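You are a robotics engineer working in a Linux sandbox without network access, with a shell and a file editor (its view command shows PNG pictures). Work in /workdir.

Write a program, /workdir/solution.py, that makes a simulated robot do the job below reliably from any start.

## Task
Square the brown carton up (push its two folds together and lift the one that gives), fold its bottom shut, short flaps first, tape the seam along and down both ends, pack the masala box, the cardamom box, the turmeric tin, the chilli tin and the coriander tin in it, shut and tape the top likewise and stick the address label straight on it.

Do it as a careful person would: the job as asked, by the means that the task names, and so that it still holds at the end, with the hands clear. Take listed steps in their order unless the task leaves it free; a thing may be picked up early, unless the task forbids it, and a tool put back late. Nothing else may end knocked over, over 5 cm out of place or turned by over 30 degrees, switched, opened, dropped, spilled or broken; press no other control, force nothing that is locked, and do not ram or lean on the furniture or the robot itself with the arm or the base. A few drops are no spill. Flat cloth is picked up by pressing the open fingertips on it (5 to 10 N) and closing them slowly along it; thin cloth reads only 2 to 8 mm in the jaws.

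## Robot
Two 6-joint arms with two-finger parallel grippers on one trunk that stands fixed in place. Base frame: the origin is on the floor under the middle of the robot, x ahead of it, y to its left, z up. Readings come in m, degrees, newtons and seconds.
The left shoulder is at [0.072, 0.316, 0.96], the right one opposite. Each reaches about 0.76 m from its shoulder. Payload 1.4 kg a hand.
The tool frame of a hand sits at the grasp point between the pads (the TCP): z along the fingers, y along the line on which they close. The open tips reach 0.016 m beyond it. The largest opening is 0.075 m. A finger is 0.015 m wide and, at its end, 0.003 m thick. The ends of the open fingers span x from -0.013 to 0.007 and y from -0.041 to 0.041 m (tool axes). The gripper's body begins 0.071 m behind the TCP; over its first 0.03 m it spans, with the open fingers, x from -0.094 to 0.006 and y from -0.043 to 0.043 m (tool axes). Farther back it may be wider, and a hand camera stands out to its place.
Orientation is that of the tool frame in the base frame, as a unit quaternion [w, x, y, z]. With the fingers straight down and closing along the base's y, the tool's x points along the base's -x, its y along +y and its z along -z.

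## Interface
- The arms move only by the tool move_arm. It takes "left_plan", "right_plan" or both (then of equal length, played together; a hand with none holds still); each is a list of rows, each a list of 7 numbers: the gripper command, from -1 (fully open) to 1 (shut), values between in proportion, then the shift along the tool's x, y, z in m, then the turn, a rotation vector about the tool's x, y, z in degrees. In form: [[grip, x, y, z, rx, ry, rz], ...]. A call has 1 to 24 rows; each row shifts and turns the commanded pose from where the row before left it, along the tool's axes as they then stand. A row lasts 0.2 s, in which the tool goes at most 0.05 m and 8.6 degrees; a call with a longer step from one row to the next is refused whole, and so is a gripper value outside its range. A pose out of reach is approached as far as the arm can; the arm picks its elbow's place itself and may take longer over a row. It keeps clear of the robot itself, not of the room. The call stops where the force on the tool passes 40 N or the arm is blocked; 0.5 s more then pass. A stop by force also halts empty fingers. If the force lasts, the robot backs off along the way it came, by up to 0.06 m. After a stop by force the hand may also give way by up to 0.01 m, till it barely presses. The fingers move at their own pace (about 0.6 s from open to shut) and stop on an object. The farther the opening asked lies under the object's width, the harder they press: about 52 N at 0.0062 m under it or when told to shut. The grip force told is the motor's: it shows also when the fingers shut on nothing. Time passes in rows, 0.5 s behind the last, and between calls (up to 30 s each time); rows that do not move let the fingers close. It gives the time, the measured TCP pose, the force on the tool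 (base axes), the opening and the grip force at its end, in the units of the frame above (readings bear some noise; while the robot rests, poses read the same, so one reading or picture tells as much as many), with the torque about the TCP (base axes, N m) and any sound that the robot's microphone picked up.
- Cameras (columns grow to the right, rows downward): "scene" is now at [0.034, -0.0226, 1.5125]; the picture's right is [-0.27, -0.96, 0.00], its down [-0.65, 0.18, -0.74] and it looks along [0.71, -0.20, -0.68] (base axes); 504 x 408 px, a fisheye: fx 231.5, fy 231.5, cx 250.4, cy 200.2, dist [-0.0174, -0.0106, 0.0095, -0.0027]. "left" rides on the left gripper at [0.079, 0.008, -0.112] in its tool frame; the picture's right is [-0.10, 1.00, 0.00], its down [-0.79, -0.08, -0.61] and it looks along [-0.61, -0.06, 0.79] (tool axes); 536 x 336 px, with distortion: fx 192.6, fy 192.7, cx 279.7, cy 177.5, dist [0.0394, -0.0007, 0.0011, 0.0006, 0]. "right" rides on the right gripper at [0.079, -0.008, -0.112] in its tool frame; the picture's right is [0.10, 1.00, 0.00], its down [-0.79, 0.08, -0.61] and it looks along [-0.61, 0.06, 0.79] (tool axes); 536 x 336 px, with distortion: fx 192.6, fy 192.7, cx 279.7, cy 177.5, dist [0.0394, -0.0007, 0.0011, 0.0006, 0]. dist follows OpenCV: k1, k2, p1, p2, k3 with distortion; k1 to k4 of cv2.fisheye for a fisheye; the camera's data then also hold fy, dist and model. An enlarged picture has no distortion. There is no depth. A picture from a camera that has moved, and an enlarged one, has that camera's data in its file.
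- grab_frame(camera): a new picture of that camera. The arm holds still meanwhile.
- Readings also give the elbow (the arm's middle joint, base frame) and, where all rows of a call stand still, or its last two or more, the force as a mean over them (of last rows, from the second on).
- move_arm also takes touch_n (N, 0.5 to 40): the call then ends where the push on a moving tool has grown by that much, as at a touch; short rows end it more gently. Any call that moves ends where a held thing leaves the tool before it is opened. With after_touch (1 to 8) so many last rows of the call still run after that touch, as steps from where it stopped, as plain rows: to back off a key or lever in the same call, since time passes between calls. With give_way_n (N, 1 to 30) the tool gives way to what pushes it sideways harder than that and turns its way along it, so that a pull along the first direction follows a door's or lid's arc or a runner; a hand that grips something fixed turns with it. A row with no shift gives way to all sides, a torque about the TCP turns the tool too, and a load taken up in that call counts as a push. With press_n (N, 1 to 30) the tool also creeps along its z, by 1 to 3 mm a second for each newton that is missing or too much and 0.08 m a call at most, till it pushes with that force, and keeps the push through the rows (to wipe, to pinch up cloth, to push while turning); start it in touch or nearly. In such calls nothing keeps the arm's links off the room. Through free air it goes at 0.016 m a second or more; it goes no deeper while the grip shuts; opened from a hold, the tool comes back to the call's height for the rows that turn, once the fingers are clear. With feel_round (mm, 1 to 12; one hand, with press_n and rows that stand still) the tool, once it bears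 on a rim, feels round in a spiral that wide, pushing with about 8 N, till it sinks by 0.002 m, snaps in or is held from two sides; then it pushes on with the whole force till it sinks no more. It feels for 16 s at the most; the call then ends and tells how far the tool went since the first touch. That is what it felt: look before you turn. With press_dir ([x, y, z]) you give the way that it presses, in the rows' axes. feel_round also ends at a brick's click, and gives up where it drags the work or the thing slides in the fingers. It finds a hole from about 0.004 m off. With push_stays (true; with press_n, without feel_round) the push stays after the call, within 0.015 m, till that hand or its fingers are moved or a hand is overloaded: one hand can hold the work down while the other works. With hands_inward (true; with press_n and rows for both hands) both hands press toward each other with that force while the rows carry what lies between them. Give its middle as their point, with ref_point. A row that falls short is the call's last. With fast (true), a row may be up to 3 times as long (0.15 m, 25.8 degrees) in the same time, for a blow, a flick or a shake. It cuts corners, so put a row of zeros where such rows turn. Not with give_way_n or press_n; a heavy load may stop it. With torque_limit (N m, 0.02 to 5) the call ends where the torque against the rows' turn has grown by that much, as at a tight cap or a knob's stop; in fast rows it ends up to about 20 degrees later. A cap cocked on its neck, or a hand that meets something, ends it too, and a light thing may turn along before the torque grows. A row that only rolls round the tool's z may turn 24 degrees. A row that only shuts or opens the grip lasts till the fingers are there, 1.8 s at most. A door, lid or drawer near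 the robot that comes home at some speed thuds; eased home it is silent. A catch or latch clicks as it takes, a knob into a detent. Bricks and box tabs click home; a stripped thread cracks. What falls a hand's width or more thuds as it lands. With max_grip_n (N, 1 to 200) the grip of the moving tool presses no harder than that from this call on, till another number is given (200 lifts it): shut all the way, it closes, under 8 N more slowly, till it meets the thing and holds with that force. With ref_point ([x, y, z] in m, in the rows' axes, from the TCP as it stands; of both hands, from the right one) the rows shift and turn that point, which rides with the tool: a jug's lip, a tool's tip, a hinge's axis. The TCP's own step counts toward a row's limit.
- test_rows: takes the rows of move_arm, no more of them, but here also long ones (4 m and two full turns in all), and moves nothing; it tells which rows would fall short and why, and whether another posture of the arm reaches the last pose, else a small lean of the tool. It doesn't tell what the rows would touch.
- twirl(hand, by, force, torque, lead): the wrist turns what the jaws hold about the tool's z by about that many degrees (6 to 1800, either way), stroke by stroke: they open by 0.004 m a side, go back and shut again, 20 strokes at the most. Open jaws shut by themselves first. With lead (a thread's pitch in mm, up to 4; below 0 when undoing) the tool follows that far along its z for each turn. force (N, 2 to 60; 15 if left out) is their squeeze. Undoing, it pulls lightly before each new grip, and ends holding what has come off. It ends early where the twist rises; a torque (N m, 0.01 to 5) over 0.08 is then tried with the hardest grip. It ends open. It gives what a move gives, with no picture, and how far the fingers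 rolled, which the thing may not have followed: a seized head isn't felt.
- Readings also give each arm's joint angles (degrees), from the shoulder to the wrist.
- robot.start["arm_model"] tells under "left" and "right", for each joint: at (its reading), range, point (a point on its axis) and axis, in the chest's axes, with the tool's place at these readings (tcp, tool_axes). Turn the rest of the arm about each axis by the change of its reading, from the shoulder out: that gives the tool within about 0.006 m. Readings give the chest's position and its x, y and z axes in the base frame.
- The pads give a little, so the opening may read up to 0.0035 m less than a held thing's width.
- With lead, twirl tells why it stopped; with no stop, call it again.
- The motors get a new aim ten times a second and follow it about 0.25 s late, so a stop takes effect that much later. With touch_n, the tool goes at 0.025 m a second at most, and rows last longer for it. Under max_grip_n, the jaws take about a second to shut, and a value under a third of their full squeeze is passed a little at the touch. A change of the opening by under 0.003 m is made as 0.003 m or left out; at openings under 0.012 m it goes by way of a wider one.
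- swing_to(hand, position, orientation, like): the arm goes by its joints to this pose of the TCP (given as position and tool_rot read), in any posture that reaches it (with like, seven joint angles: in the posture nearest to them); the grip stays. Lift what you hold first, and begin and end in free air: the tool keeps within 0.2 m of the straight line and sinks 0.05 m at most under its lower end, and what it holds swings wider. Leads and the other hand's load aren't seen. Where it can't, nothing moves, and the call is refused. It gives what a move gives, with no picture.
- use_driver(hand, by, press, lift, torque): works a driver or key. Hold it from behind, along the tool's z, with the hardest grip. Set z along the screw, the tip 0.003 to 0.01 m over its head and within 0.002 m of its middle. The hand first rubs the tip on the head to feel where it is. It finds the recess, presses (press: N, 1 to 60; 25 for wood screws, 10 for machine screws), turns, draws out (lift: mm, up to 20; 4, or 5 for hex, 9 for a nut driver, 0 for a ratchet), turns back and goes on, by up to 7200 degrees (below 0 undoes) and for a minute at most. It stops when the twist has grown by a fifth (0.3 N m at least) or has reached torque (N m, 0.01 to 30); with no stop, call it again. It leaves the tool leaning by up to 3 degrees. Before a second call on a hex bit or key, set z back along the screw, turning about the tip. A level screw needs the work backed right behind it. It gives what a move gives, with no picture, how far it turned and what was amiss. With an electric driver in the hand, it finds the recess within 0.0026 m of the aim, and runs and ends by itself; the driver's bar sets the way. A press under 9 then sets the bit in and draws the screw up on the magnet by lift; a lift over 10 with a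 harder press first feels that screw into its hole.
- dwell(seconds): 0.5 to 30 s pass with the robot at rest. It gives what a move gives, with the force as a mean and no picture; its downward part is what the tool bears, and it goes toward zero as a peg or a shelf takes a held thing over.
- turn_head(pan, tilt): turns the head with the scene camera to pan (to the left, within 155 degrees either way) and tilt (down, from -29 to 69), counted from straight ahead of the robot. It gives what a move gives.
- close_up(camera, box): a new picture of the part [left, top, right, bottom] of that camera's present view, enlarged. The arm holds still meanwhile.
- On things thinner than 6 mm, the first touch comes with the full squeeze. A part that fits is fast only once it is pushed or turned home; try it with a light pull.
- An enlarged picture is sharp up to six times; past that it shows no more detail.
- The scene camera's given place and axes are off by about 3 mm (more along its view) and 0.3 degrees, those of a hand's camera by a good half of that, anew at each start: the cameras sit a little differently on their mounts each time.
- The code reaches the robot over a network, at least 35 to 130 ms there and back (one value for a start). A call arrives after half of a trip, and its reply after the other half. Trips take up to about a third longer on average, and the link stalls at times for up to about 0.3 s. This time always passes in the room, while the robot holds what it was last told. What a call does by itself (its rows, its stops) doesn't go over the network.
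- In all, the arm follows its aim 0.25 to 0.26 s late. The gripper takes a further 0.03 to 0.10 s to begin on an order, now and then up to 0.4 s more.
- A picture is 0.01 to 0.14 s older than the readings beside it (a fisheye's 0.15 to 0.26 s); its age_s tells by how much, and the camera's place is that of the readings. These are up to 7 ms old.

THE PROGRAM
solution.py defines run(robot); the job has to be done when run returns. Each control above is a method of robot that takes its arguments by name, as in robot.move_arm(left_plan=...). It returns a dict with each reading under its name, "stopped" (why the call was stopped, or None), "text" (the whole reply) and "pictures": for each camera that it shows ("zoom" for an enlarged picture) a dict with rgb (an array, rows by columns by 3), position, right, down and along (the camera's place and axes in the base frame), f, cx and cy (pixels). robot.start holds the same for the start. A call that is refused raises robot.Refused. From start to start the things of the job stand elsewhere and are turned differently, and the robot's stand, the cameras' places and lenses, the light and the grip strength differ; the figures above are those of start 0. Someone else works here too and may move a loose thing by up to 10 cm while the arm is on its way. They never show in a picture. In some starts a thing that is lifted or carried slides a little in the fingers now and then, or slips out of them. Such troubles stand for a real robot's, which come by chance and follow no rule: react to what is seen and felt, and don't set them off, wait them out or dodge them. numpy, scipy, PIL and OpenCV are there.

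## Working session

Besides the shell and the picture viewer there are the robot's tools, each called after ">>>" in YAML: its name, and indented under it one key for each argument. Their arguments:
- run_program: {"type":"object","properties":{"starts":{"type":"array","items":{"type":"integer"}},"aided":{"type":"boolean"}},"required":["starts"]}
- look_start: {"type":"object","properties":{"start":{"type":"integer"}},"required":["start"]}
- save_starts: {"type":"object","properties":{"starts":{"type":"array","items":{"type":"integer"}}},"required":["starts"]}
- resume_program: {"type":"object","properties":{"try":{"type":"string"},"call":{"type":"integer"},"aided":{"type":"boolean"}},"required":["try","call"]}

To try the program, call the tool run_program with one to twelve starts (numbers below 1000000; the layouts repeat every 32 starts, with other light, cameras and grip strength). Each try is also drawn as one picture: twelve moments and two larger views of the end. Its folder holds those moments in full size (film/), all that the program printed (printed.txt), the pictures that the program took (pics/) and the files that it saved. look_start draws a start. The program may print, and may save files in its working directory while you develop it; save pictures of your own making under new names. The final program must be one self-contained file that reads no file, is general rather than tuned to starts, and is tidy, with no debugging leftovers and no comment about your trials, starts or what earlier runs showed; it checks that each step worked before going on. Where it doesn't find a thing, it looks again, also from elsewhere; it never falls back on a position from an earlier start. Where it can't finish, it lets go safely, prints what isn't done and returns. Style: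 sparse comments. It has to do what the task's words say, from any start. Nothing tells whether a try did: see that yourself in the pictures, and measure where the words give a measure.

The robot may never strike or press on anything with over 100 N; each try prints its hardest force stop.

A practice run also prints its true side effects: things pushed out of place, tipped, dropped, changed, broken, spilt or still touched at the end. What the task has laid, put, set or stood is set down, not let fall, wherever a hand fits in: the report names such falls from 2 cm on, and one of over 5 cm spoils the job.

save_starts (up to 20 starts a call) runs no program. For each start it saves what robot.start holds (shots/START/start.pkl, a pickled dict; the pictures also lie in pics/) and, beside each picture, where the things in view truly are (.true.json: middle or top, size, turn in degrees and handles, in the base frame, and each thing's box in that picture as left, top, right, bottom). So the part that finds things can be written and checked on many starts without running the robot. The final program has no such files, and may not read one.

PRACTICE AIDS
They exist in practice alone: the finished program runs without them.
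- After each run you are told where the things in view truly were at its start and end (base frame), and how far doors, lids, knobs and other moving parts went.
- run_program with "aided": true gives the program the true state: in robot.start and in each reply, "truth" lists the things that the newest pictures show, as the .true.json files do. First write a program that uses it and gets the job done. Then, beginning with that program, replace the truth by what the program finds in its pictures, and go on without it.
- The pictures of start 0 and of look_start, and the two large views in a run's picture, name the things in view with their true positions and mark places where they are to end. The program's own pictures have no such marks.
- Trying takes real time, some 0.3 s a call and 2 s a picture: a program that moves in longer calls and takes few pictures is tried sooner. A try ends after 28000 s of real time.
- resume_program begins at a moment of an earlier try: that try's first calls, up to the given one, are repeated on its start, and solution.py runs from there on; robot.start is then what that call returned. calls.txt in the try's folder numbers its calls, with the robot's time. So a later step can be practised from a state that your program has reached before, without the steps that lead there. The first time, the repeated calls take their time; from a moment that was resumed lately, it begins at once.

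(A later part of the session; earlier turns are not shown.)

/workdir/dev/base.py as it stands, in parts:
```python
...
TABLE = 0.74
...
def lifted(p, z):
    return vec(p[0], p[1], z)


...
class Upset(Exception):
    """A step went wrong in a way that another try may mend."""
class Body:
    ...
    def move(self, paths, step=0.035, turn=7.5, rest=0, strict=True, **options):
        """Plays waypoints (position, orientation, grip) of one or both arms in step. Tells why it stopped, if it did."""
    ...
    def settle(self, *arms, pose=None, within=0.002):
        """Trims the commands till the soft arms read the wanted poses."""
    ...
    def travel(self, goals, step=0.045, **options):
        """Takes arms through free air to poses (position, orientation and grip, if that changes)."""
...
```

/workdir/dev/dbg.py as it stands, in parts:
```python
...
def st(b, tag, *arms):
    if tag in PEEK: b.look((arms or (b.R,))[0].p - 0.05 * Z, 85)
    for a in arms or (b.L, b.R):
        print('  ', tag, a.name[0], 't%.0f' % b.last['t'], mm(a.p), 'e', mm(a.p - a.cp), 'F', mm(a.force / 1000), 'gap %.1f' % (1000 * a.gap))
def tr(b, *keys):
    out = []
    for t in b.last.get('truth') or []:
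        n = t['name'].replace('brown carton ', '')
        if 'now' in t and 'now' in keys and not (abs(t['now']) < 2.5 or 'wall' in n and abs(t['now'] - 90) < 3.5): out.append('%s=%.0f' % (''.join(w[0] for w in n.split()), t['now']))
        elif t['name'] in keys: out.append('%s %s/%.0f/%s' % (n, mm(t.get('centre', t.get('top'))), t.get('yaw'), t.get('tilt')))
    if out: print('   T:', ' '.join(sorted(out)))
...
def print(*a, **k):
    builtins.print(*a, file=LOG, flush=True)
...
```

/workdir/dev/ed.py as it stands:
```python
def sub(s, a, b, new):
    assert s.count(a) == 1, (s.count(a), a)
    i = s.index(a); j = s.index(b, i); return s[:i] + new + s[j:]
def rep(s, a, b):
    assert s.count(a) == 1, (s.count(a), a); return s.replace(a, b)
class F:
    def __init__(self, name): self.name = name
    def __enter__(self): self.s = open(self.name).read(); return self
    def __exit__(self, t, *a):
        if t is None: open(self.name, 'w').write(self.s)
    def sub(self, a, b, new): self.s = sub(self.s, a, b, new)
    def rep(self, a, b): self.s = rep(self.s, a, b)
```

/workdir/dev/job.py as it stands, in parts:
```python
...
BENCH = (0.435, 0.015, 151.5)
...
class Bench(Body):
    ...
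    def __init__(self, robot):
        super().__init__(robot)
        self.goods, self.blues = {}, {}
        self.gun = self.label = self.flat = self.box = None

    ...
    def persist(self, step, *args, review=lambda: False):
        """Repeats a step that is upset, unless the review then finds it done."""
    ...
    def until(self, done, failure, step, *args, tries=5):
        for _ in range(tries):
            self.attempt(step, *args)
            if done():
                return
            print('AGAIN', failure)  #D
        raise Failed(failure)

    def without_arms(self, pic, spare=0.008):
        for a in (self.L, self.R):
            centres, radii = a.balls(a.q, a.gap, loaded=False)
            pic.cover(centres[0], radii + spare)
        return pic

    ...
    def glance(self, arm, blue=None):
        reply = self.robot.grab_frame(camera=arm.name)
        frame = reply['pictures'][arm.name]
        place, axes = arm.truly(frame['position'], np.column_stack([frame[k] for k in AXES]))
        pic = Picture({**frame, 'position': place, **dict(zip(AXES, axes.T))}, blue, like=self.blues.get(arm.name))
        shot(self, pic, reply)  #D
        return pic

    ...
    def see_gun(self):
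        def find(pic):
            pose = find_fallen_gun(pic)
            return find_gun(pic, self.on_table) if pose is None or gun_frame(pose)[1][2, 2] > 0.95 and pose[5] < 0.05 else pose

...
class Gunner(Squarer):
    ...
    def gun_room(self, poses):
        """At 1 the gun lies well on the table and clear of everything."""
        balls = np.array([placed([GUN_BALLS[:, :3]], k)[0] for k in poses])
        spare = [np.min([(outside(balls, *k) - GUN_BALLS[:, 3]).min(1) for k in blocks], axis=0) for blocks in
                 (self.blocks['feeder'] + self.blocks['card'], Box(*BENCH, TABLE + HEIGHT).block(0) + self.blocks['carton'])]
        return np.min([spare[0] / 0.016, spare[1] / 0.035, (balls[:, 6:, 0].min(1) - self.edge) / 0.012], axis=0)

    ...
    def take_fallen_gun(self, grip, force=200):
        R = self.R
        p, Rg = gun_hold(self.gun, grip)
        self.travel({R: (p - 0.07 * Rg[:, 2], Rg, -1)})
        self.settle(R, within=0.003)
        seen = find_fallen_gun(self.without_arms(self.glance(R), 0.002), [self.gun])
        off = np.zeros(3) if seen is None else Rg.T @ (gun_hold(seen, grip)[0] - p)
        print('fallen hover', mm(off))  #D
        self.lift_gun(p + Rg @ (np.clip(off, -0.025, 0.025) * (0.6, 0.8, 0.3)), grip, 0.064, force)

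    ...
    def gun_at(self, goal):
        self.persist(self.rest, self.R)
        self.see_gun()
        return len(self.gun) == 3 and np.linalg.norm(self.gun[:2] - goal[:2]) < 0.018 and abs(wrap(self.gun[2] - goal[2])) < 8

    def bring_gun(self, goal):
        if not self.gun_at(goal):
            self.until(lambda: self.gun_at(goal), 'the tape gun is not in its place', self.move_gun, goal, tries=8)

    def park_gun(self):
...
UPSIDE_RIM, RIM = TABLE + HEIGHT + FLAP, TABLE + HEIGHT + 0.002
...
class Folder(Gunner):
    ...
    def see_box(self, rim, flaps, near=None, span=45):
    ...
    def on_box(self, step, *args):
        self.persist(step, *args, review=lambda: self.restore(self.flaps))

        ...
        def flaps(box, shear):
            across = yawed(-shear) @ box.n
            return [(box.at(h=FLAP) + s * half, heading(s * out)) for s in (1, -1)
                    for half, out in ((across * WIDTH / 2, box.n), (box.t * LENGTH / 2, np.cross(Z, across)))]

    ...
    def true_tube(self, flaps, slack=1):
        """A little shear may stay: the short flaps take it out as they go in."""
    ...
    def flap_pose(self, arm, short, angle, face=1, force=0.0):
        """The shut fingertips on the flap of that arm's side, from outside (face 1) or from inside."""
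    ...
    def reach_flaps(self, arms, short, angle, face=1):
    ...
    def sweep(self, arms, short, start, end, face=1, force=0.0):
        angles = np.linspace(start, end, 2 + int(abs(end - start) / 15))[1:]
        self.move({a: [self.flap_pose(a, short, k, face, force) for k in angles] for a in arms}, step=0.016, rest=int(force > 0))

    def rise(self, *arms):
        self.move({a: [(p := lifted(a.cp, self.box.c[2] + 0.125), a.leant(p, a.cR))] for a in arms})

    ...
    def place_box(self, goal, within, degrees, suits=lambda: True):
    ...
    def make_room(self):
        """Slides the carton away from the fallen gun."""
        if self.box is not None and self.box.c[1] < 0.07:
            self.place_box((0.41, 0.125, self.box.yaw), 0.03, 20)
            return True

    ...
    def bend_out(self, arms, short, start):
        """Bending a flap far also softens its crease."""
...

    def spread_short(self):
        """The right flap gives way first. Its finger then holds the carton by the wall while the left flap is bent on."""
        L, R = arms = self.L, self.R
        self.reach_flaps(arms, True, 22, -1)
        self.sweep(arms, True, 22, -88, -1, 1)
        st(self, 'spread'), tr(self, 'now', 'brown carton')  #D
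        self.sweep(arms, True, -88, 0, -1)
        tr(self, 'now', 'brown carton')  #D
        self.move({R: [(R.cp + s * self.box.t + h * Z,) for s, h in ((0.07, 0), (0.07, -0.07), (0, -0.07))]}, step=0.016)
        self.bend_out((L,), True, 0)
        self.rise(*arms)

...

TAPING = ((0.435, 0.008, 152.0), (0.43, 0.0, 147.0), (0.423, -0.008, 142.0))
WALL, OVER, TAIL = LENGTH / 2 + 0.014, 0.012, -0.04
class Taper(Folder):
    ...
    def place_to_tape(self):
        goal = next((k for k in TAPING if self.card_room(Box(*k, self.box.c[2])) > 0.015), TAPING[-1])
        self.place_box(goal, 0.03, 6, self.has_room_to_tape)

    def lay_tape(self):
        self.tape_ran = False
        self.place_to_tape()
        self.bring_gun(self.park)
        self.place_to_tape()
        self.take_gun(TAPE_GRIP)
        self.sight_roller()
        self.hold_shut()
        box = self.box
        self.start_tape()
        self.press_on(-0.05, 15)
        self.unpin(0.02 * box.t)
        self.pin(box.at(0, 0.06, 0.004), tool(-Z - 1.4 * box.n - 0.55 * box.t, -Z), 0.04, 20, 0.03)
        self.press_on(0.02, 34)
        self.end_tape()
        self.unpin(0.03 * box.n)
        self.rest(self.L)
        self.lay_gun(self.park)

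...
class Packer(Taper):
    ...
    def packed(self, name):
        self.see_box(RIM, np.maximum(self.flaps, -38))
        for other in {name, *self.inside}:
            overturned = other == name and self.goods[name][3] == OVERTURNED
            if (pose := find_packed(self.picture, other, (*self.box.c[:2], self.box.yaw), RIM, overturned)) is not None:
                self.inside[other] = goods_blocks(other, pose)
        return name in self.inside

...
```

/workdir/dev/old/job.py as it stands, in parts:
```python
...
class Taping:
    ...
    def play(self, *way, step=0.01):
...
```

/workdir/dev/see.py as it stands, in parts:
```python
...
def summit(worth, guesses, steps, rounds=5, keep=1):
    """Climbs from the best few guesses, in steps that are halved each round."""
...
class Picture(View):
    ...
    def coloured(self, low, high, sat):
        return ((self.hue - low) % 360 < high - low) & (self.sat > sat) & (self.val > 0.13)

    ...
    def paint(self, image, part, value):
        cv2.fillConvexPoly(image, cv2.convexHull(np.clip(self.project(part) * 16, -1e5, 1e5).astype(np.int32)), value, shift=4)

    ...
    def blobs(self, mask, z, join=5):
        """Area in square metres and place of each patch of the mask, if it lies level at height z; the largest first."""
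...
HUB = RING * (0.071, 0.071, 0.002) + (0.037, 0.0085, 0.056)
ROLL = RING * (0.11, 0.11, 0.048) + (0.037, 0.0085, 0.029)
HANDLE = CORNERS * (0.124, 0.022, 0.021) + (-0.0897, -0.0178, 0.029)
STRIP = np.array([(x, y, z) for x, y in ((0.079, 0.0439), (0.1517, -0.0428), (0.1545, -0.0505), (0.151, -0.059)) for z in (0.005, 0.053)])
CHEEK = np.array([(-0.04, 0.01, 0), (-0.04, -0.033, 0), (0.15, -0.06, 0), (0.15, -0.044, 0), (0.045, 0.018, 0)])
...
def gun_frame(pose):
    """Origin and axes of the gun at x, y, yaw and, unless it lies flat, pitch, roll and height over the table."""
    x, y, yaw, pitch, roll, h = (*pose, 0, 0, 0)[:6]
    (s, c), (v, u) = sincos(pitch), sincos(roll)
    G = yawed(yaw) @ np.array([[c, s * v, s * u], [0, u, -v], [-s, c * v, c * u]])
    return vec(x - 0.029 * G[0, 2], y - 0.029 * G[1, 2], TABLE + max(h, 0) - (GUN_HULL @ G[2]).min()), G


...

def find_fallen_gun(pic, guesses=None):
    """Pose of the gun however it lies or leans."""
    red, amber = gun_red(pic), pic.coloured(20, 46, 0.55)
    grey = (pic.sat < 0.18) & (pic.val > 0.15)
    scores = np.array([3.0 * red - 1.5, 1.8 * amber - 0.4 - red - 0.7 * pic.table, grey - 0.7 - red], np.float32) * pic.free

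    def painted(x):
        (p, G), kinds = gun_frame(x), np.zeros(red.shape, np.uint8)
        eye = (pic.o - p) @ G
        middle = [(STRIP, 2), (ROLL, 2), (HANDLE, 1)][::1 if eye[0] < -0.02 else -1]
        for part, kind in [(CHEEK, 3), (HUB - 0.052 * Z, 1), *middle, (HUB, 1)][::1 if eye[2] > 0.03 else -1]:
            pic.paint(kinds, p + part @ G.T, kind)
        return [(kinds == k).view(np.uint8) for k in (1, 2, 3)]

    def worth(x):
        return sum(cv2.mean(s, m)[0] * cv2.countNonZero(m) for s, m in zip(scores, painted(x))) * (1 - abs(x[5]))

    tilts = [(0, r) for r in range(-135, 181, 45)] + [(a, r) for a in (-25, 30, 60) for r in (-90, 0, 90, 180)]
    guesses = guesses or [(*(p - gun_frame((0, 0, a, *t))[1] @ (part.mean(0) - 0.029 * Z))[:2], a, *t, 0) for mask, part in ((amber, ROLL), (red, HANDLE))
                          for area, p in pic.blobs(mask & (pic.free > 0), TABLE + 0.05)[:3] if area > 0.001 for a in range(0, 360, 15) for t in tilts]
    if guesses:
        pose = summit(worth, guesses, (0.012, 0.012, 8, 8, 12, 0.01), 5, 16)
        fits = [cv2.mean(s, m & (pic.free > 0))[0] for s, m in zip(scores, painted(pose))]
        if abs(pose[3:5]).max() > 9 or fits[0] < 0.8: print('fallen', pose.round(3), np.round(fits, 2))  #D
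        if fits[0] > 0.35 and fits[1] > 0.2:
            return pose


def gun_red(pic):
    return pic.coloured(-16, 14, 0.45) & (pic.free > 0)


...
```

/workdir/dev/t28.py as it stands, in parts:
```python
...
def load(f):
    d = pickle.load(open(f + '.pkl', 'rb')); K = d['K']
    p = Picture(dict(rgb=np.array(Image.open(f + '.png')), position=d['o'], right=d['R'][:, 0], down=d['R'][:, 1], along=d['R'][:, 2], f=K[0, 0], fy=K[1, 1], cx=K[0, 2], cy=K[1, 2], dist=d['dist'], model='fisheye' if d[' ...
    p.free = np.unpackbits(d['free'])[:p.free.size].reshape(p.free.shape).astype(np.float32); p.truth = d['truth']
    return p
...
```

```bash
cd /workdir/dev; cp job.py old/job_c20.py; cp see.py old/see_c20.py; python3 - <<'EOF'
from ed import *
with F('job.py') as f:
    f.sub("    def spread_short(self):", "TAPING = ((", '''    def spread_far(self):
        """Pushed apart, the short flaps keep the carton in its place, but only the far one gives way."""
        L, R = arms = self.L, self.R
        self.reach_flaps(arms, True, 22, -1)
        self.sweep(arms, True, 22, -88, -1, 1)
        st(self, 'spread'), tr(self, 'now', 'brown carton')  #D
        self.play(*({L: self.flap_pose(L, True, 22 * k - 88, -1), R: (R.cp + k * (0.024 * Z + 0.004 * self.box.t),)} for k in range(1, 5)), step=0.025)
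        self.rise(*arms)
        tr(self, 'now', 'brown carton')  #D

    def spread_near(self):
        """The right finger holds the carton by its far wall meanwhile."""
        L, R = self.L, self.R
        wall, Q, _ = self.flap_pose(R, True, 0, -1)
        inside = wall + 0.08 * self.box.t
        self.travel({R: (inside + 0.055 * Z, Q, 1)})
        self.settle(R, within=0.004)
        self.move({R: [(inside - 0.075 * Z,), (wall - 0.075 * Z,)]}, step=0.018)
        tr(self, 'now', 'brown carton')  #D
        self.reach_flaps((L,), True, 22, -1)
        self.bend_out((L,), True, 22)
        self.rise(L, R)

    def see_open(self, flaps):
        self.see_box(RIM, flaps)
        self.place_box(BENCH, 0.06, 16)

    def is_spread(self):
        self.see_open((-38, -38, -38, -38))
        return self.flaps[0] < -32

    def spread_flaps(self):
        self.true_tube((0, 0, 0, 0))
        self.on_box(self.spread_long)
        self.on_box(self.spread_far)
        self.until(self.is_spread, 'the flaps do not stay open', self.spread_near)


''')
    f.rep("        self.see_box(RIM, np.maximum(self.flaps, -38))\n", "        self.see_open(np.maximum(self.flaps, -38))\n")
    f.rep("""            pose = find_fallen_gun(pic)
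""", """            pose = find_fallen_gun([pic, *self.gun_views])
""")
    f.rep("self.goods, self.blues = {}, {}", "self.goods, self.blues, self.gun_views = {}, {}, []")
    f.rep("""        seen = find_fallen_gun(self.without_arms(self.glance(R), 0.002), [self.gun])
""", """        views = [self.without_arms(self.glance(R), 0.002)]
        seen = find_fallen_gun(views, [self.gun])
        self.gun_views = views if seen is None and not self.gun_views else []
        if self.gun_views:
            raise Upset('the tape gun does not lie as it seemed')
""")
    f.rep("""        self.persist(self.rest, self.R)
        self.see_gun()
        return len""", """        self.persist(self.rest, self.R)
        try:
            self.see_gun()
        except Failed:
            self.gun_views = []
            self.make_room()
            self.see_gun()
        return len""")
with F('see.py') as f:
    f.sub("def find_fallen_gun(pic, guesses=None):", "def gun_red(pic):", '''def gun_scores(pic):
    """What speaks for the gun's red, amber and grey parts at each pixel."""
    red, amber, grey = gun_red(pic), pic.coloured(20, 46, 0.55), (pic.sat < 0.18) & (pic.val > 0.15)
    return np.array([3.0 * red - 1.5, 1.8 * amber - 0.4 - red - 0.7 * pic.table, grey - 0.7 - red], np.float32) * pic.free


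def gun_masks(pic, pose):
    (p, G), kinds = gun_frame(pose), np.zeros(pic.free.shape, np.uint8)
    eye = (pic.o - p) @ G
    middle = [(STRIP, 2), (ROLL, 2), (HANDLE, 1)][::1 if eye[0] < -0.02 else -1]
    for part, kind in [(CHEEK, 3), (HUB - 0.052 * Z, 1), *middle, (HUB, 1)][::1 if eye[2] > 0.03 else -1]:
        pic.paint(kinds, p + part @ G.T, kind)
    return [(kinds == k).view(np.uint8) for k in (1, 2, 3)]


def find_fallen_gun(pics, guesses=None):
    """Pose of the gun however it lies or leans. One picture may leave open which end is up."""
    pic, scores = pics[0], [gun_scores(k) for k in pics]

    def worth(x):
        near = gun_frame(x)[0]
        return (1 - abs(x[5])) * sum(cv2.mean(s, m)[0] * cv2.countNonZero(m) * (np.linalg.norm(lifted(near, TABLE + 0.05) - k.o) / k.K[0, 0]) ** 2
                                     for k, score in zip(pics, scores) for s, m in zip(score, gun_masks(k, x)))

    tilts = [(0, r) for r in range(-135, 181, 45)] + [(a, r) for a in (-25, 30, 60) for r in (-90, 0, 90, 180)]
    guesses = guesses or [(*(p - gun_frame((0, 0, a, *t))[1] @ (part.mean(0) - 0.029 * Z))[:2], a, *t, 0) for score, part in zip(scores[0], (HANDLE, ROLL))
                          for area, p in pic.blobs(score > 0, TABLE + 0.05)[:3] if area > 0.001 for a in range(0, 360, 15) for t in tilts]
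    if guesses:
        pose = summit(worth, guesses, (0.012, 0.012, 8, 8, 12, 0.01), 5, 16)
        fits = [cv2.mean(s, m & (pic.free > 0))[0] for s, m in zip(scores[0], gun_masks(pic, pose))]
        if abs(pose[3:5]).max() > 9 or fits[0] < 0.8: print('fallen', pose.round(3), np.round(fits, 2))  #D
        if fits[0] > 0.35 and fits[1] > 0.2:
            return pose


''')
EOF
grep -n "find_fallen_gun" *.py | grep -v "^t[0-9]\|^e[0-9]"; cat offjob.py; sed -n 235,280p see.py; ls /workdir/runs/*/p*take_fallen_gun.pkl; ls /workdir/runs | tr '\n' ' '; df -h /workdir | tail -1
```

```text
job.py:257:            pose = find_fallen_gun([pic, *self.gun_views])
job.py:599:        seen = find_fallen_gun(views, [self.gun])
see.py:296:def find_fallen_gun(pics, guesses=None):
from offsee import *
exec(open('/workdir/dev/job.py').read())
def job(f):
    m = pickle.load(open(f, 'rb'))
    class Rb: start = S
    b = (globals().get('Job') or Folder)(Rb); b.__dict__.update({k: v for k, v in m[2].items() if k != 'whole'})
    if 'box' in m[2]: b.box = Box(*m[2]['box'])
    b.L.q = b.L.chain.ik(vec(0, 0.54, 0.96), down(105))[0]; b.R.q = b.R.chain.ik(vec(0, -0.44, 0.96), down(-105))[0]
    return b
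def rooms(b, a, p, Rm, gap):
    q, m = a.chain.ik(p, Rm); c, r = a.balls(q, gap)
    out = {n: min((float((d := outside(c[0], *k) - r).min().round(3)), int(d.argmin()) - len(r)) for k in ks) for n, ks in b.blocks.items()}
    return round(float(m)), {n: v for n, v in out.items() if v[0] < 0.025}
    def shape(x):
        return goods_shape(name, near + x[0] * yawed(near[2])[:, 0], base)

    x = pic.fit(score, shape, [[-0.006], [0.006], [0.018]], [0.004], 3)
    return x[0] if pic.share(score, shape(x)) > 0.3 else None


def find_packed(pic, name, box, rim, overturned):
    """Pose of a thing in the open carton, of which only a part may show."""
    (_, sure, score), packet = goods_colour(pic, name), GOODS[name][0] is PACKET
    sure = sure | bare_metal(pic) if overturned else sure
    mouth = pic.mask(placed([CORNERS * (LENGTH - 0.006, WIDTH - 0.006, 0)], box, rim))
    blobs = [p for area, p in pic.blobs(sure & (mouth > 0), TABLE + 0.04, 3) if area > 0.0003]
    if blobs:
        guesses = [(*(p[:2] + (x, y)), box[2] + a) for p in blobs[:3] for x in (-0.02, 0) for y in (-0.015, 0.015) for a in (0, 45, 90, 135)[:1 + 3 * packet]]
        return pic.fit(np.minimum(score, 2 * sure + 0.3) * mouth, lambda x: goods_shape(name, x, TABLE + 0.007), guesses, (0.008, 0.008, 8 * packet), 4, 2)


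DEBUG = False  #D
HUB = RING * (0.071, 0.071, 0.002) + (0.037, 0.0085, 0.056)
ROLL = RING * (0.11, 0.11, 0.048) + (0.037, 0.0085, 0.029)
HANDLE = CORNERS * (0.124, 0.022, 0.021) + (-0.0897, -0.0178, 0.029)
STRIP = np.array([(x, y, z) for x, y in ((0.079, 0.0439), (0.1517, -0.0428), (0.1545, -0.0505), (0.151, -0.059)) for z in (0.005, 0.053)])
CHEEK = np.array([(-0.04, 0.01, 0), (-0.04, -0.033, 0), (0.15, -0.06, 0), (0.15, -0.044, 0), (0.045, 0.018, 0)])
GUN_RED, GUN_HULL = [HUB, HANDLE], np.vstack([HUB, ROLL, HANDLE, STRIP, CHEEK])


def gun_frame(pose):
    """Origin and axes of the gun at x, y, yaw and, unless it lies flat, pitch, roll and height over the table."""
    x, y, yaw, pitch, roll, h = (*pose, 0, 0, 0)[:6]
    (s, c), (v, u) = sincos(pitch), sincos(roll)
    G = yawed(yaw) @ np.array([[c, s * v, s * u], [0, u, -v], [-s, c * v, c * u]])
    return vec(x - 0.029 * G[0, 2], y - 0.029 * G[1, 2], TABLE + max(h, 0) - (GUN_HULL @ G[2]).min()), G


def find_gun(pic, where, guesses=None):
    red, roll = pic.coloured(-14, 14, 0.5), pic.coloured(20, 48, 0.58)
    score = red - 0.5 * pic.table - 0.5 * roll
    guesses = guesses or [(*(p - yawed(a) @ part.mean(0))[:2], a) for area, p in pic.blobs(red, TABLE + 0.05)[:4] if area > 0.001 and where(p)
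                          for part in GUN_RED for a in range(0, 360, 8)]
    if guesses:
        pose = pic.fit(score, lambda x: placed(GUN_RED, x), guesses, (0.008, 0.008, 4))
        if pic.share(score, placed(GUN_RED, pose)) > 0.4:
            return pose


/workdir/runs/110_start104/p006_take_fallen_gun.pkl
/workdir/runs/110_start104/p008_take_fallen_gun.pkl
/workdir/runs/118_start109/p007_take_fallen_gun.pkl
/workdir/runs/121_start109/p034_take_fallen_gun.pkl
/workdir/runs/148_start170/p042_take_fallen_gun.pkl
/workdir/runs/148_start170/p044_take_fallen_gun.pkl
/workdir/runs/148_start170/p046_take_fallen_gun.pkl
/workdir/runs/148_start170/p048_take_fallen_gun.pkl
/workdir/runs/148_start170/p050_take_fallen_gun.pkl
/workdir/runs/148_start170/p052_take_fallen_gun.pkl
/workdir/runs/148_start170/p054_take_fallen_gun.pkl
004_start4 005_start4 006_start4 007_start4 008_start4 009_start4 010_start4 011_start28 012_start28 013_start28 014_start28 015_start28 016_start28 017_start28 018_start28 019_start28 020_start28 021_start28 022_start28 023_start28 024_start28 025_start28 026_start28 027_start28 028_start28 029_start28 030_start28 031_start28 032_start28 033_start28 034_start28 035_start28 036_start28 037_start28 038_start28 039_start28 040_start28 041_start28 042_start28 043_start28 044_start28 045_start28 046_start28 047_start28 048_start28 049_start28 050_start28 051_start28 052_start28 053_start28 054_start28 055_start28 056_start28 057_start28 058_start28 059_start28 060_start28 061_start124 061_start156 061_start188 061_start28 061_start60 061_start92 062_start92 063_start32 063_start33 063_start34 063_start37 063_start41 063_start45 063_start47 063_start49 063_start53 063_start56 063_start61 063_start63 064_start28 064_start32 064_start53 065_start32 065_start53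 066_start32 066_start41 066_start53 067_start34 067_start41 067_start53 068_start34 068_start41 068_start53 069_start41 070_start34 070_start41 070_start56 071_start56 072_start56 073_start56 074_start56 075_start56 076_start56 077_start56 078_start56 079_start56 080_start56 081_start56 082_start56 083_start56 084_start56 085_start56 086_start56 087_start64 087_start65 087_start66 087_start67 088_start64 088_start65 088_start66 088_start67 089_start65 090_start65 091_start65 092_start67 093_start67 094_start67 095_start67 096_start96 096_start97 096_start98 096_start99 097_start96 098_start100 098_start101 098_start102 098_start103 099_start101 100_start101 101_start101 102_start101 103_start100 103_start103 104_start100 104_start104 104_start105 104_start106 104_start107 104_start108 105_start104 105_start106 105_start108 106_start103 107_start104 107_start105 107_start106 107_start107 108_start104 108_start105 108_start106 108_start109 109_start109 110_start104 111_start109 112_start104 113_start104 114_start105 115_start105 116_start105 117_start109 118_start109 119_start109 120_start109 121_start109 122_start110 122_start111 122_start112 122_start113 122_start114 122_start138 123_start114 124_start113 125_start113 126_start113 127_start113 128_start113 129_start106 129_start110 129_start111 129_start113 129_start114 130_start105 130_start106 130_start110 130_start111 130_start112 130_start113 130_start114 130_start138 131_start105 131_start106 131_start110 131_start111 131_start113 131_start114 132_start113 133_start110 133_start111 133_start112 133_start113 133_start114 133_start115 133_start116 133_start117 133_start118 133_start119 133_start120 133_start138 134_start111 135_start111 136_start111 137_start121 137_start122 137_start123 137_start125 137_start126 137_start127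 137_start128 137_start129 137_start130 137_start131 137_start132 137_start133 138_start125 139_start125 140_start134 140_start135 140_start136 140_start137 140_start139 140_start140 140_start141 140_start149 140_start152 140_start158 140_start162 140_start220 141_start136 142_start136 143_start136 144_start136 145_start136 146_start136 147_start136 148_start142 148_start143 148_start144 148_start145 148_start146 148_start147 148_start148 148_start150 148_start151 148_start153 148_start170 148_start173 /dev/vda        252G  7.1G   75G   9% /
```

```bash
cd /workdir/dev; cat > t97.py <<'EOF'
from t28 import *
import builtins
def e(pic, pose):
    if pose is None: return None
    t = [t for t in pic.truth if t['name'] == 'red tape gun']
    if not t: return pose.round(3)
    t = t[0]; p, G = gun_frame(pose)
    return pose.round(3), (1000 * (p + G @ (0, 0, 0.029) - t['centre'])).round(), (1000 * (p + G @ (-0.0927, -0.0178, 0.029) - t['handles'][0])).round()
for f in sorted(glob.glob('/workdir/runs/*/p*take_fallen_gun.pkl')):
    d, n = f.rsplit('/', 1); k = int(n[1:4])
    if k in (46, 48, 50): continue
    g = [x for j in range(k - 1, 0, -1) for x in glob.glob(d + '/p%03d_see_gun.pkl' % j)][0]
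    head, hand = load(g[:-4]), load(f[:-4])
    print(f[14:])
    t0 = time.time(); a = find_fallen_gun([head]); print('  one', e(head, a), round(time.time() - t0, 1))
    t0 = time.time(); b = find_fallen_gun([head, hand]); print('  two', e(head, b), round(time.time() - t0, 1))
    if b is not None: print('  hov', e(head, find_fallen_gun([hand], [b])))
EOF
python3 t97.py 2>&1 | sed 's/array//g' | tr -s ' '
```

```text
110_start104/p006_take_fallen_gun.pkl
fallen [ 0.491 -0.269 118.9 -25. -92.25 0. ] [ 1.48 0.57 -0.59]
 one [ 0.491 -0.269 118.9 -25. -92.25 0. ] 3.8
fallen [ 0.493 -0.269 118.1 -24.1 -87. 0. ] [ 1.23 0.53 -0.63]
 two [ 0.493 -0.269 118.1 -24.1 -87. 0. ] 7.0
fallen [ 0.499 -0.264 113.8 -21.5 -83.25 0. ] [ 1.37 1.31 -0.6 ]
 hov [ 0.499 -0.264 113.8 -21.5 -83.25 0. ]
110_start104/p008_take_fallen_gun.pkl
fallen [ 0.411 -0.404 65.15 11.25 204. 0. ] [1.27 0.89 0.24]
 one [ 0.411 -0.404 65.15 11.25 204. 0. ] 2.7
fallen [ 0.404 -0.396 56.35 23. 201.75 0. ] [1.3 0.91 0.2 ]
 two [ 0.404 -0.396 56.35 23. 201.75 0. ] 5.3
fallen [ 0.407 -0.391 64.15 19.5 197.25 0. ] [ 1.38 0.8 -0.28]
 hov [ 0.407 -0.391 64.15 19.5 197.25 0. ]
118_start109/p007_take_fallen_gun.pkl
fallen [ 0.536 -0.279 174.4 -3.6 183. 0. ] [0.63 0.79 0.2 ]
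 one [ 0.536 -0.279 174.4 -3.6 183. 0. ] 3.0
fallen [ 0.537 -0.276 174.4 -4.2 183.75 0.001] [0.63 0.72 0.24]
 two [ 0.537 -0.276 174.4 -4.2 183.75 0.001] 5.6
fallen [ 0.534 -0.271 171.65 -5.5 187.5 0.001] [0.75 1.23 0.29]
 hov [ 0.534 -0.271 171.65 -5.5 187.5 0.001]
121_start109/p034_take_fallen_gun.pkl
fallen [ 0.533 -0.171 155.3 -22.55 -93.75 0. ] [ 1.05 0.56 -0.26]
 one [ 0.533 -0.171 155.3 -22.55 -93.75 0. ] 2.5
fallen [ 0.544 -0.164 152.2 -21.15 -111. 0. ] [ 0.74 0.45 -0.49]
 two [ 0.544 -0.164 152.2 -21.15 -111. 0. ] 4.7
fallen [ 0.546 -0.163 150.8 -20.8 -114. 0. ] [ 0.43 0.67 -0.4 ]
 hov [ 0.546 -0.163 150.8 -20.8 -114. 0. ]
148_start170/p042_take_fallen_gun.pkl
fallen [ 0.409 -0.123 137.9 -22.2 -105.75 0. ] [ 1.05 0.8 -0.56]
 one [ 0.409 -0.123 137.9 -22.2 -105.75 0. ] 2.7
fallen [ 0.413 -0.122 138.9 -21.85 -111. 0. ] [ 0.85 0.81 -0.65]
 two [ 0.413 -0.122 138.9 -21.85 -111. 0. ] 4.9
fallen [ 0.414 -0.122 138.9 -18.85 -111. 0. ] [-1.5 0.89 -0.51]
 hov None
148_start170/p044_take_fallen_gun.pkl
fallen [ 0.427 -0.149 150. -21.6 -96. 0. ] [ 1.02 0.56 -0.35]
 one [ 0.427 -0.149 150. -21.6 -96. 0. ] 2.8
fallen [ 0.434 -0.148 149. -23.6 -108. 0. ] [ 1.04 0.55 -0.41]
 two [ 0.434 -0.148 149. -23.6 -108. 0. ] 4.8
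fallen [ 0.436 -0.147 149.05 -22.5 -108. 0. ] [ 0.98 1.04 -0.51]
 hov [ 0.436 -0.147 149.05 -22.5 -108. 0. ]
148_start170/p052_take_fallen_gun.pkl
fallen [ 0.424 -0.146 150. -25. -108. 0.01 ] [ 1.12 0.5 -0.35]
 one [ 0.424 -0.146 150. -25. -108. 0.01 ] 3.1
fallen [ 0.436 -0.147 148.8 -21.5 -107.25 0. ] [ 0.95 0.56 -0.49]
 two [ 0.436 -0.147 148.8 -21.5 -107.25 0. ] 5.1
fallen [ 0.436 -0.146 149.15 -21.5 -107.25 0. ] [ 0.9 1.05 -0.49]
 hov [ 0.436 -0.146 149.15 -21.5 -107.25 0. ]
148_start170/p054_take_fallen_gun.pkl
fallen [ 0.433 -0.148 148.95 -22.7 -107.25 0.002] [ 1. 0.56 -0.37]
 one [ 0.433 -0.148 148.95 -22.7 -107.25 0.002] 3.2
fallen [ 0.426 -0.152 149.6 -22.2 -91.5 0. ] [ 1.05 0.51 -0.43]
 two [ 0.426 -0.152 149.6 -22.2 -91.5 0. ] 4.9
fallen [ 0.426 -0.152 149.6 -22.2 -88.5 0. ] [ 1.32 1.28 -0.65]
 hov [ 0.426 -0.152 149.6 -22.2 -88.5 0. ]
```

```bash
cd /workdir/dev; python3 - <<'EOF'
from ed import *
with F('see.py') as f:
    f.sub("def find_fallen_gun(pics, guesses=None):", "def gun_red(pic):", '''def find_fallen_gun(pics, guesses=None):
    """Pose of the gun however it lies or leans. One picture may leave open which end is up."""
    pic, scores = pics[0], [gun_scores(k) for k in pics]

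    def worth(x):
        unlikely = abs(x[5]) + max(x[3] - 20, 0) / 300
        return (1 - unlikely) * sum(cv2.mean(s, m)[0] * cv2.countNonZero(m) for k, score in zip(pics, scores) for s, m in zip(score, gun_masks(k, x)))

    tilts = [(0, r) for r in range(-135, 181, 45)] + [(a, r) for a in (-25, 30, 60) for r in (-90, 0, 90, 180)]
    guesses = guesses or [(*(p - gun_frame((0, 0, a, *t))[1] @ (part.mean(0) - 0.029 * Z))[:2], a, *t, 0) for score, part in zip(scores[0], (HANDLE, ROLL))
                          for area, p in pic.blobs(score > 0, TABLE + 0.05)[:3] if area > 0.001 for a in range(0, 360, 15) for t in tilts]
    if guesses:
        pose = summit(worth, guesses, (0.012, 0.012, 8, 8, 12, 0.01), 5, 16)
        fits = [cv2.mean(s, m & (pic.free > 0))[0] for s, m in zip(scores[0], gun_masks(pic, pose))]
        if abs(pose[3:5]).max() > 9 or fits[0] < 0.8: print('fallen', pose.round(3), np.round(fits, 2), round(worth(pose)))  #D
        if fits[0] > 0.35 and fits[1] > 0.2:
            return pose


''')
EOF
cat >> t97.py <<'EOF'
head = load('/workdir/runs/148_start170/p043_see_gun')
for x in ([0.388, -0.134, -3.9, 70.5, -63., 0.], [0.427, -0.149, 150., -21.6, -96., 0.]):
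    print(sum(cv2.mean(s, m)[0] * cv2.countNonZero(m) for s, m in zip(gun_scores(head), gun_masks(head, x))))
EOF
python3 t97.py 2>&1 | sed 's/array//g' | tr -s ' ' | grep -v "^ one\|^ two\|^ hov"
```

```text
110_start104/p006_take_fallen_gun.pkl
fallen [ 0.49 -0.269 117.75 -23.7 -91.5 0.006] [ 1.43 0.55 -0.62] 3723
fallen [ 0.505 -0.261 115.9 -22.7 -121.5 0.002] [ 0.92 0.77 -0.51] 11063
fallen [ 0.505 -0.26 115.9 -20.55 -121.5 0.009] [ 1.12 1.26 -0.49] 8496
110_start104/p008_take_fallen_gun.pkl
fallen [ 0.398 -0.391 70.8 7.75 -141.75 0.002] [1.37 0.84 0.28] 6894
fallen [ 0.404 -0.395 59.8 20.2 -156. 0. ] [1.29 0.88 0.17] 13604
fallen [ 0.397 -0.387 62.45 21.6 -160.5 0. ] [ 1.28 0.72 -0.12] 8039
118_start109/p007_take_fallen_gun.pkl
fallen [ 0.536 -0.279 174.4 -4.25 183. 0. ] [0.65 0.79 0.19] 4036
fallen [ 0.536 -0.27 172.65 -4.6 186. 0. ] [0.42 0.51 0.19] 13284
fallen [ 0.536 -0.27 172.65 -3.6 186. 0. ] [0.78 1.18 0.29] 10690
121_start109/p034_take_fallen_gun.pkl
fallen [ 0.531 -0.171 154.2 -23.1 -94.5 0.001] [ 1.01 0.55 -0.22] 2002
fallen [ 0.538 -0.171 153.2 -21.5 -91.5 0. ] [ 0.71 0.53 -0.53] 6535
fallen [ 0.538 -0.171 153.2 -21.5 -91.5 0. ] [ 0.44 0.69 -0.49] 4789
148_start170/p042_take_fallen_gun.pkl
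fallen [ 0.408 -0.123 137.9 -22.2 -105. 0. ] [ 1.09 0.77 -0.56] 3095
fallen [ 0.412 -0.125 138.2 -22.2 -111. 0. ] [ 0.82 0.74 -0.47] 9723
fallen [ 0.423 -0.144 136.1 -22.55 -110.25 0. ] [ 0. 0.88 -0.43] 7172
148_start170/p044_take_fallen_gun.pkl
fallen [ 0.422 -0.149 149.7 -22.2 -96. 0.005] [ 1.08 0.53 -0.39] 2300
fallen [ 0.43 -0.146 149.3 -24.15 -108. 0.005] [ 1.02 0.52 -0.5 ] 6199
fallen [ 0.433 -0.147 149.3 -23.45 -108. 0.004] [ 0.98 0.99 -0.48] 3915
148_start170/p052_take_fallen_gun.pkl
fallen [ 0.423 -0.15 150.5 -21.85 -94.5 0.004] [ 1.08 0.53 -0.31] 2366
fallen [ 0.433 -0.146 149.3 -22.9 -108. 0. ] [ 1.06 0.56 -0.4 ] 6157
fallen [ 0.433 -0.146 148.6 -22.9 -108. 0.004] [ 0.91 1. -0.47] 3781
148_start170/p054_take_fallen_gun.pkl
fallen [ 0.426 -0.151 150. -22.6 -96. 0. ] [ 1.12 0.55 -0.41] 2368
fallen [ 0.424 -0.153 150. -3.2 90.75 0.001] [ 0.35 -0.18 -0.59] 10759
2406.0925599634647
2298.7422853708267
```

```bash
cd /workdir/dev; python3 - <<'EOF'
from ed import *
with F('see.py') as f:
    f.rep("pic, scores = pics[0], [gun_scores(k) for k in pics]", "pic, scores = pics[0], [weight * gun_scores(k) for k, weight in zip(pics, (1, 0.35))]")
EOF
python3 t97.py 2>&1 | sed 's/array//g' | tr -s ' ' | grep -v "^ one\|^ two\|^ hov" | tail -19; ./upto stick_label; ls /workdir/runs/140_start220/mark*
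```

```text
fallen [ 0.539 -0.171 153.1 -21.5 -91.5 0. ] [ 0.41 0.71 -0.51] 4782
148_start170/p042_take_fallen_gun.pkl
fallen [ 0.408 -0.123 137.9 -22.2 -105. 0. ] [ 1.09 0.77 -0.56] 3095
fallen [ 0.413 -0.121 138.55 -22.3 -112.5 0. ] [ 0.86 0.82 -0.66] 5395
fallen [ 0.425 -0.135 140.45 -22.3 -112.5 0. ] [ 0. 0.87 -0.51] 7034
148_start170/p044_take_fallen_gun.pkl
fallen [ 0.422 -0.149 149.7 -22.2 -96. 0.005] [ 1.08 0.53 -0.39] 2300
fallen [ 0.433 -0.147 149.3 -22.9 -108. 0. ] [ 1.06 0.55 -0.42] 3733
fallen [ 0.433 -0.147 149.3 -22.9 -107.25 0.004] [ 0.99 1.01 -0.53] 3904
148_start170/p052_take_fallen_gun.pkl
fallen [ 0.423 -0.15 150.5 -21.85 -94.5 0.004] [ 1.08 0.53 -0.31] 2366
fallen [ 0.432 -0.147 148.6 -23.7 -108. 0. ] [ 1.04 0.55 -0.33] 3717
fallen [ 0.432 -0.145 149.85 -23.35 -107.25 0.002] [ 0.91 1.02 -0.45] 3815
148_start170/p054_take_fallen_gun.pkl
fallen [ 0.426 -0.151 150. -22.6 -96. 0. ] [ 1.12 0.55 -0.41] 2368
fallen [ 0.427 -0.152 150.4 -21.4 -90. 0. ] [ 1. 0.51 -0.44] 5441
fallen [ 0.426 -0.152 148.55 -21.9 -88.5 0. ] [ 1.32 1.29 -0.65] 9133
2406.0925599634647
2298.7422853708267
/workdir/runs/140_start220/mark_027_survey.pkl
/workdir/runs/140_start220/mark_112_square.pkl
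/workdir/runs/140_start220/mark_127_park_gun.pkl
/workdir/runs/140_start220/mark_142_stand_tube.pkl
/workdir/runs/140_start220/mark_167_crease_flaps.pkl
/workdir/runs/140_start220/mark_210_shut_short.pkl
/workdir/runs/140_start220/mark_251_shut_bottom.pkl
/workdir/runs/140_start220/mark_324_tape_seam.pkl
/workdir/runs/140_start220/mark_357_turn_over.pkl
/workdir/runs/140_start220/mark_386_spread_flaps.pkl
/workdir/runs/140_start220/mark_485_pack.pkl
/workdir/runs/140_start220/mark_538_shut_top.pkl
/workdir/runs/140_start220/mark_615_tape_seam2.pkl
/workdir/runs/140_start220/mark_631_return_gun.pkl
/workdir/runs/140_start220/mark_653_turn_box.pkl
/workdir/runs/140_start220/mark_669_take_label.pkl
/workdir/runs/140_start220/mark_712_stick_label.pkl
```

```bash
cd /workdir/dev; python3 - <<'EOF'
from ed import *
with F('job.py') as f:
    f.rep("""        self.tape_ran = False
        self.place_to_tape()
""", """        self.tape_ran = False
        if self.gun_room([self.park])[0] < 0.2:
            self.place_to_tape()
""")
EOF
./upto pack
```

```text
(no output)
```

>>> resume_program:
  try: "148_start142"
  call: 509
  aided: true

```text
start 142: the program ran to its end; ended at 1389 s after 150 calls; force stops 0; side effects: none; picture: runs/149_start142/film.png
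truly, at the start (base frame, m): masala box middle [0.608, 0.466, 0.758], turned -94.0 degrees; brown carton inside top [0.47, 0.075, 0.818], turned -90.0 degrees; cardamom box middle [0.425, 0.246, 0.758], turned -176.0 degrees; turmeric tin middle [0.513, 0.424, 0.76], turned 39.0 degrees; chilli tin middle [0.425, 0.464, 0.76], turned 73.0 degrees; coriander tin middle [0.395, 0.382, 0.76], turned 3.0 degrees; address label middle [0.505, -0.43, 0.815], turned -90.0 degrees; label feeder middle [0.531, -0.43, 0.777], turned -90.0 degrees; red tape gun middle [0.538, -0.281, 0.769], turned 2.0 degrees; brown carton right bottom flap middle [0.43, -0.11, 0.744], turned to -0.0 degrees (shut 90.0, open 0.0); brown carton back bottom flap middle [0.426, -0.075, 0.751], turned to 0.0 degrees (shut 90.0, open 0.0); brown carton back wall middle [0.515, -0.075, 0.751], turned to 178.0 degrees (shut 90.0, open 0.0)
truly, at the end (base frame, m): brown carton middle [0.476, 0.082, 0.792], turned -29.0 degrees; masala box middle [0.469, -0.043, 0.765], turned 153.0 degrees; brown carton inside top [0.439, 0.014, 0.748], turned -29.0 degrees; cardamom box middle [0.509, 0.01, 0.765], turned 149.0 degrees; turmeric tin middle [0.352, 0.014, 0.768], turned -7.0 degrees; chilli tin middle [0.384, 0.082, 0.768], turned 20.0 degrees; coriander tin middle [0.428, 0.024, 0.766], turned -39.0 degrees; address label middle [0.505, -0.43, 0.815], turned -90.0 degrees
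truly, parts that move: brown carton right bottom flap turns from 90 (shut) to 0 (open) degrees: -0 at the start, -0 to 172 on the way, 90 at the end; brown carton back bottom flap turns from 90 (shut) to 0 (open) degrees: 0 at the start, -19.6 to 90.6 on the way, 90.3 at the end; brown carton back wall turns from 90 (shut) to 0 (open) degrees: 178 at the start, 45 to 178 on the way, 92.6 at the end; brown carton left bottom flap turns from 90 (shut) to 0 (open) degrees: 0 at the start, 0 to 172 on the way, 90 at the end; brown carton front bottom flap turns from 90 (shut) to 0 (open) degrees: 0 at the start, -6 to 90.6 on the way, 90.3 at the end; brown carton left wall turns from 90 (shut) to 0 (open) degrees: 2 at the start, 2 to 135 on the way, 87.4 at the end; brown carton left top flap turns from 90 (shut) to 0 (open) degrees: 0 at the start, -78.2 to 2.3 on the way, -38.5 at the end; brown carton back top flap turns from 90 (shut) to 0 (open) degrees: 0 at the start, -83.1 to 3.5 on the way, -42.3 at the end
```

```bash
cd /workdir; ./lg2 149 142 resumed 40 | cut -c1-200; grep -n "left the tool\|^4[45][0-9]" runs/148_start170/calls.txt | cut -c1-140 | tail -25
```

```text
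resumed after turn_over 0.0006
 spread l t1144 502,132,868 e 3,-2,-1 F 1,-3,6 
 spread r t1144 357,-110,866 e -4,-6,-6 F 4,3,2 
 T: btf=-83 
 spread l t1162 302,72,873 e 24,-22,10 F 3,0,9 
 spread r t1162 560,-87,867 e 0,7,7 F -1,0,6 
 T: btf=-42 ltf=-43 
 T: btf=-42 ltf=-20 
 T: btf=-42 ltf=-20 
 spread l t1180 279,95,866 e -1,2,-6 F 2,-1,3 
 spread r t1180 511,-58,839 e -1,2,4 F -3,0,0 
 T: btf=-42 ltf=-78 
seen box 430,16 150,0,-42,-30,-46,-40 err 0,-5 -0.2 90
== spread_flaps @548 t=1198 cpu=6
 inside masala box 2,3,-1 1 0
seen box 428,9 149,0,-42,-29,-46,-40 err 0,-5 -0.1 90
 inside cardamom box -7,0,-1 -1 0
seen box 430,12 149,0,-41,-30,-44,-40 err 0,-4 -0.1 90
 inside turmeric tin 2,2,2 23 0
seen box 430,7 150,0,-43,-28,-48,-40 err 2,-6 0.5 90
 inside chilli tin 6,-1,2 50 0
seen box 439,11 152,0,-41,-32,-43,-40 err 0,-4 0.7 90
 inside coriander tin -5,0,0 -11 5
seen box 440,11 152,0,-42,-30,-42,-42 err 1,-4 0.5 90
== pack @659 t=1389 cpu=20
```

```bash
cd /workdir/dev; ./upto stick_label
```

```text
(no output)
```

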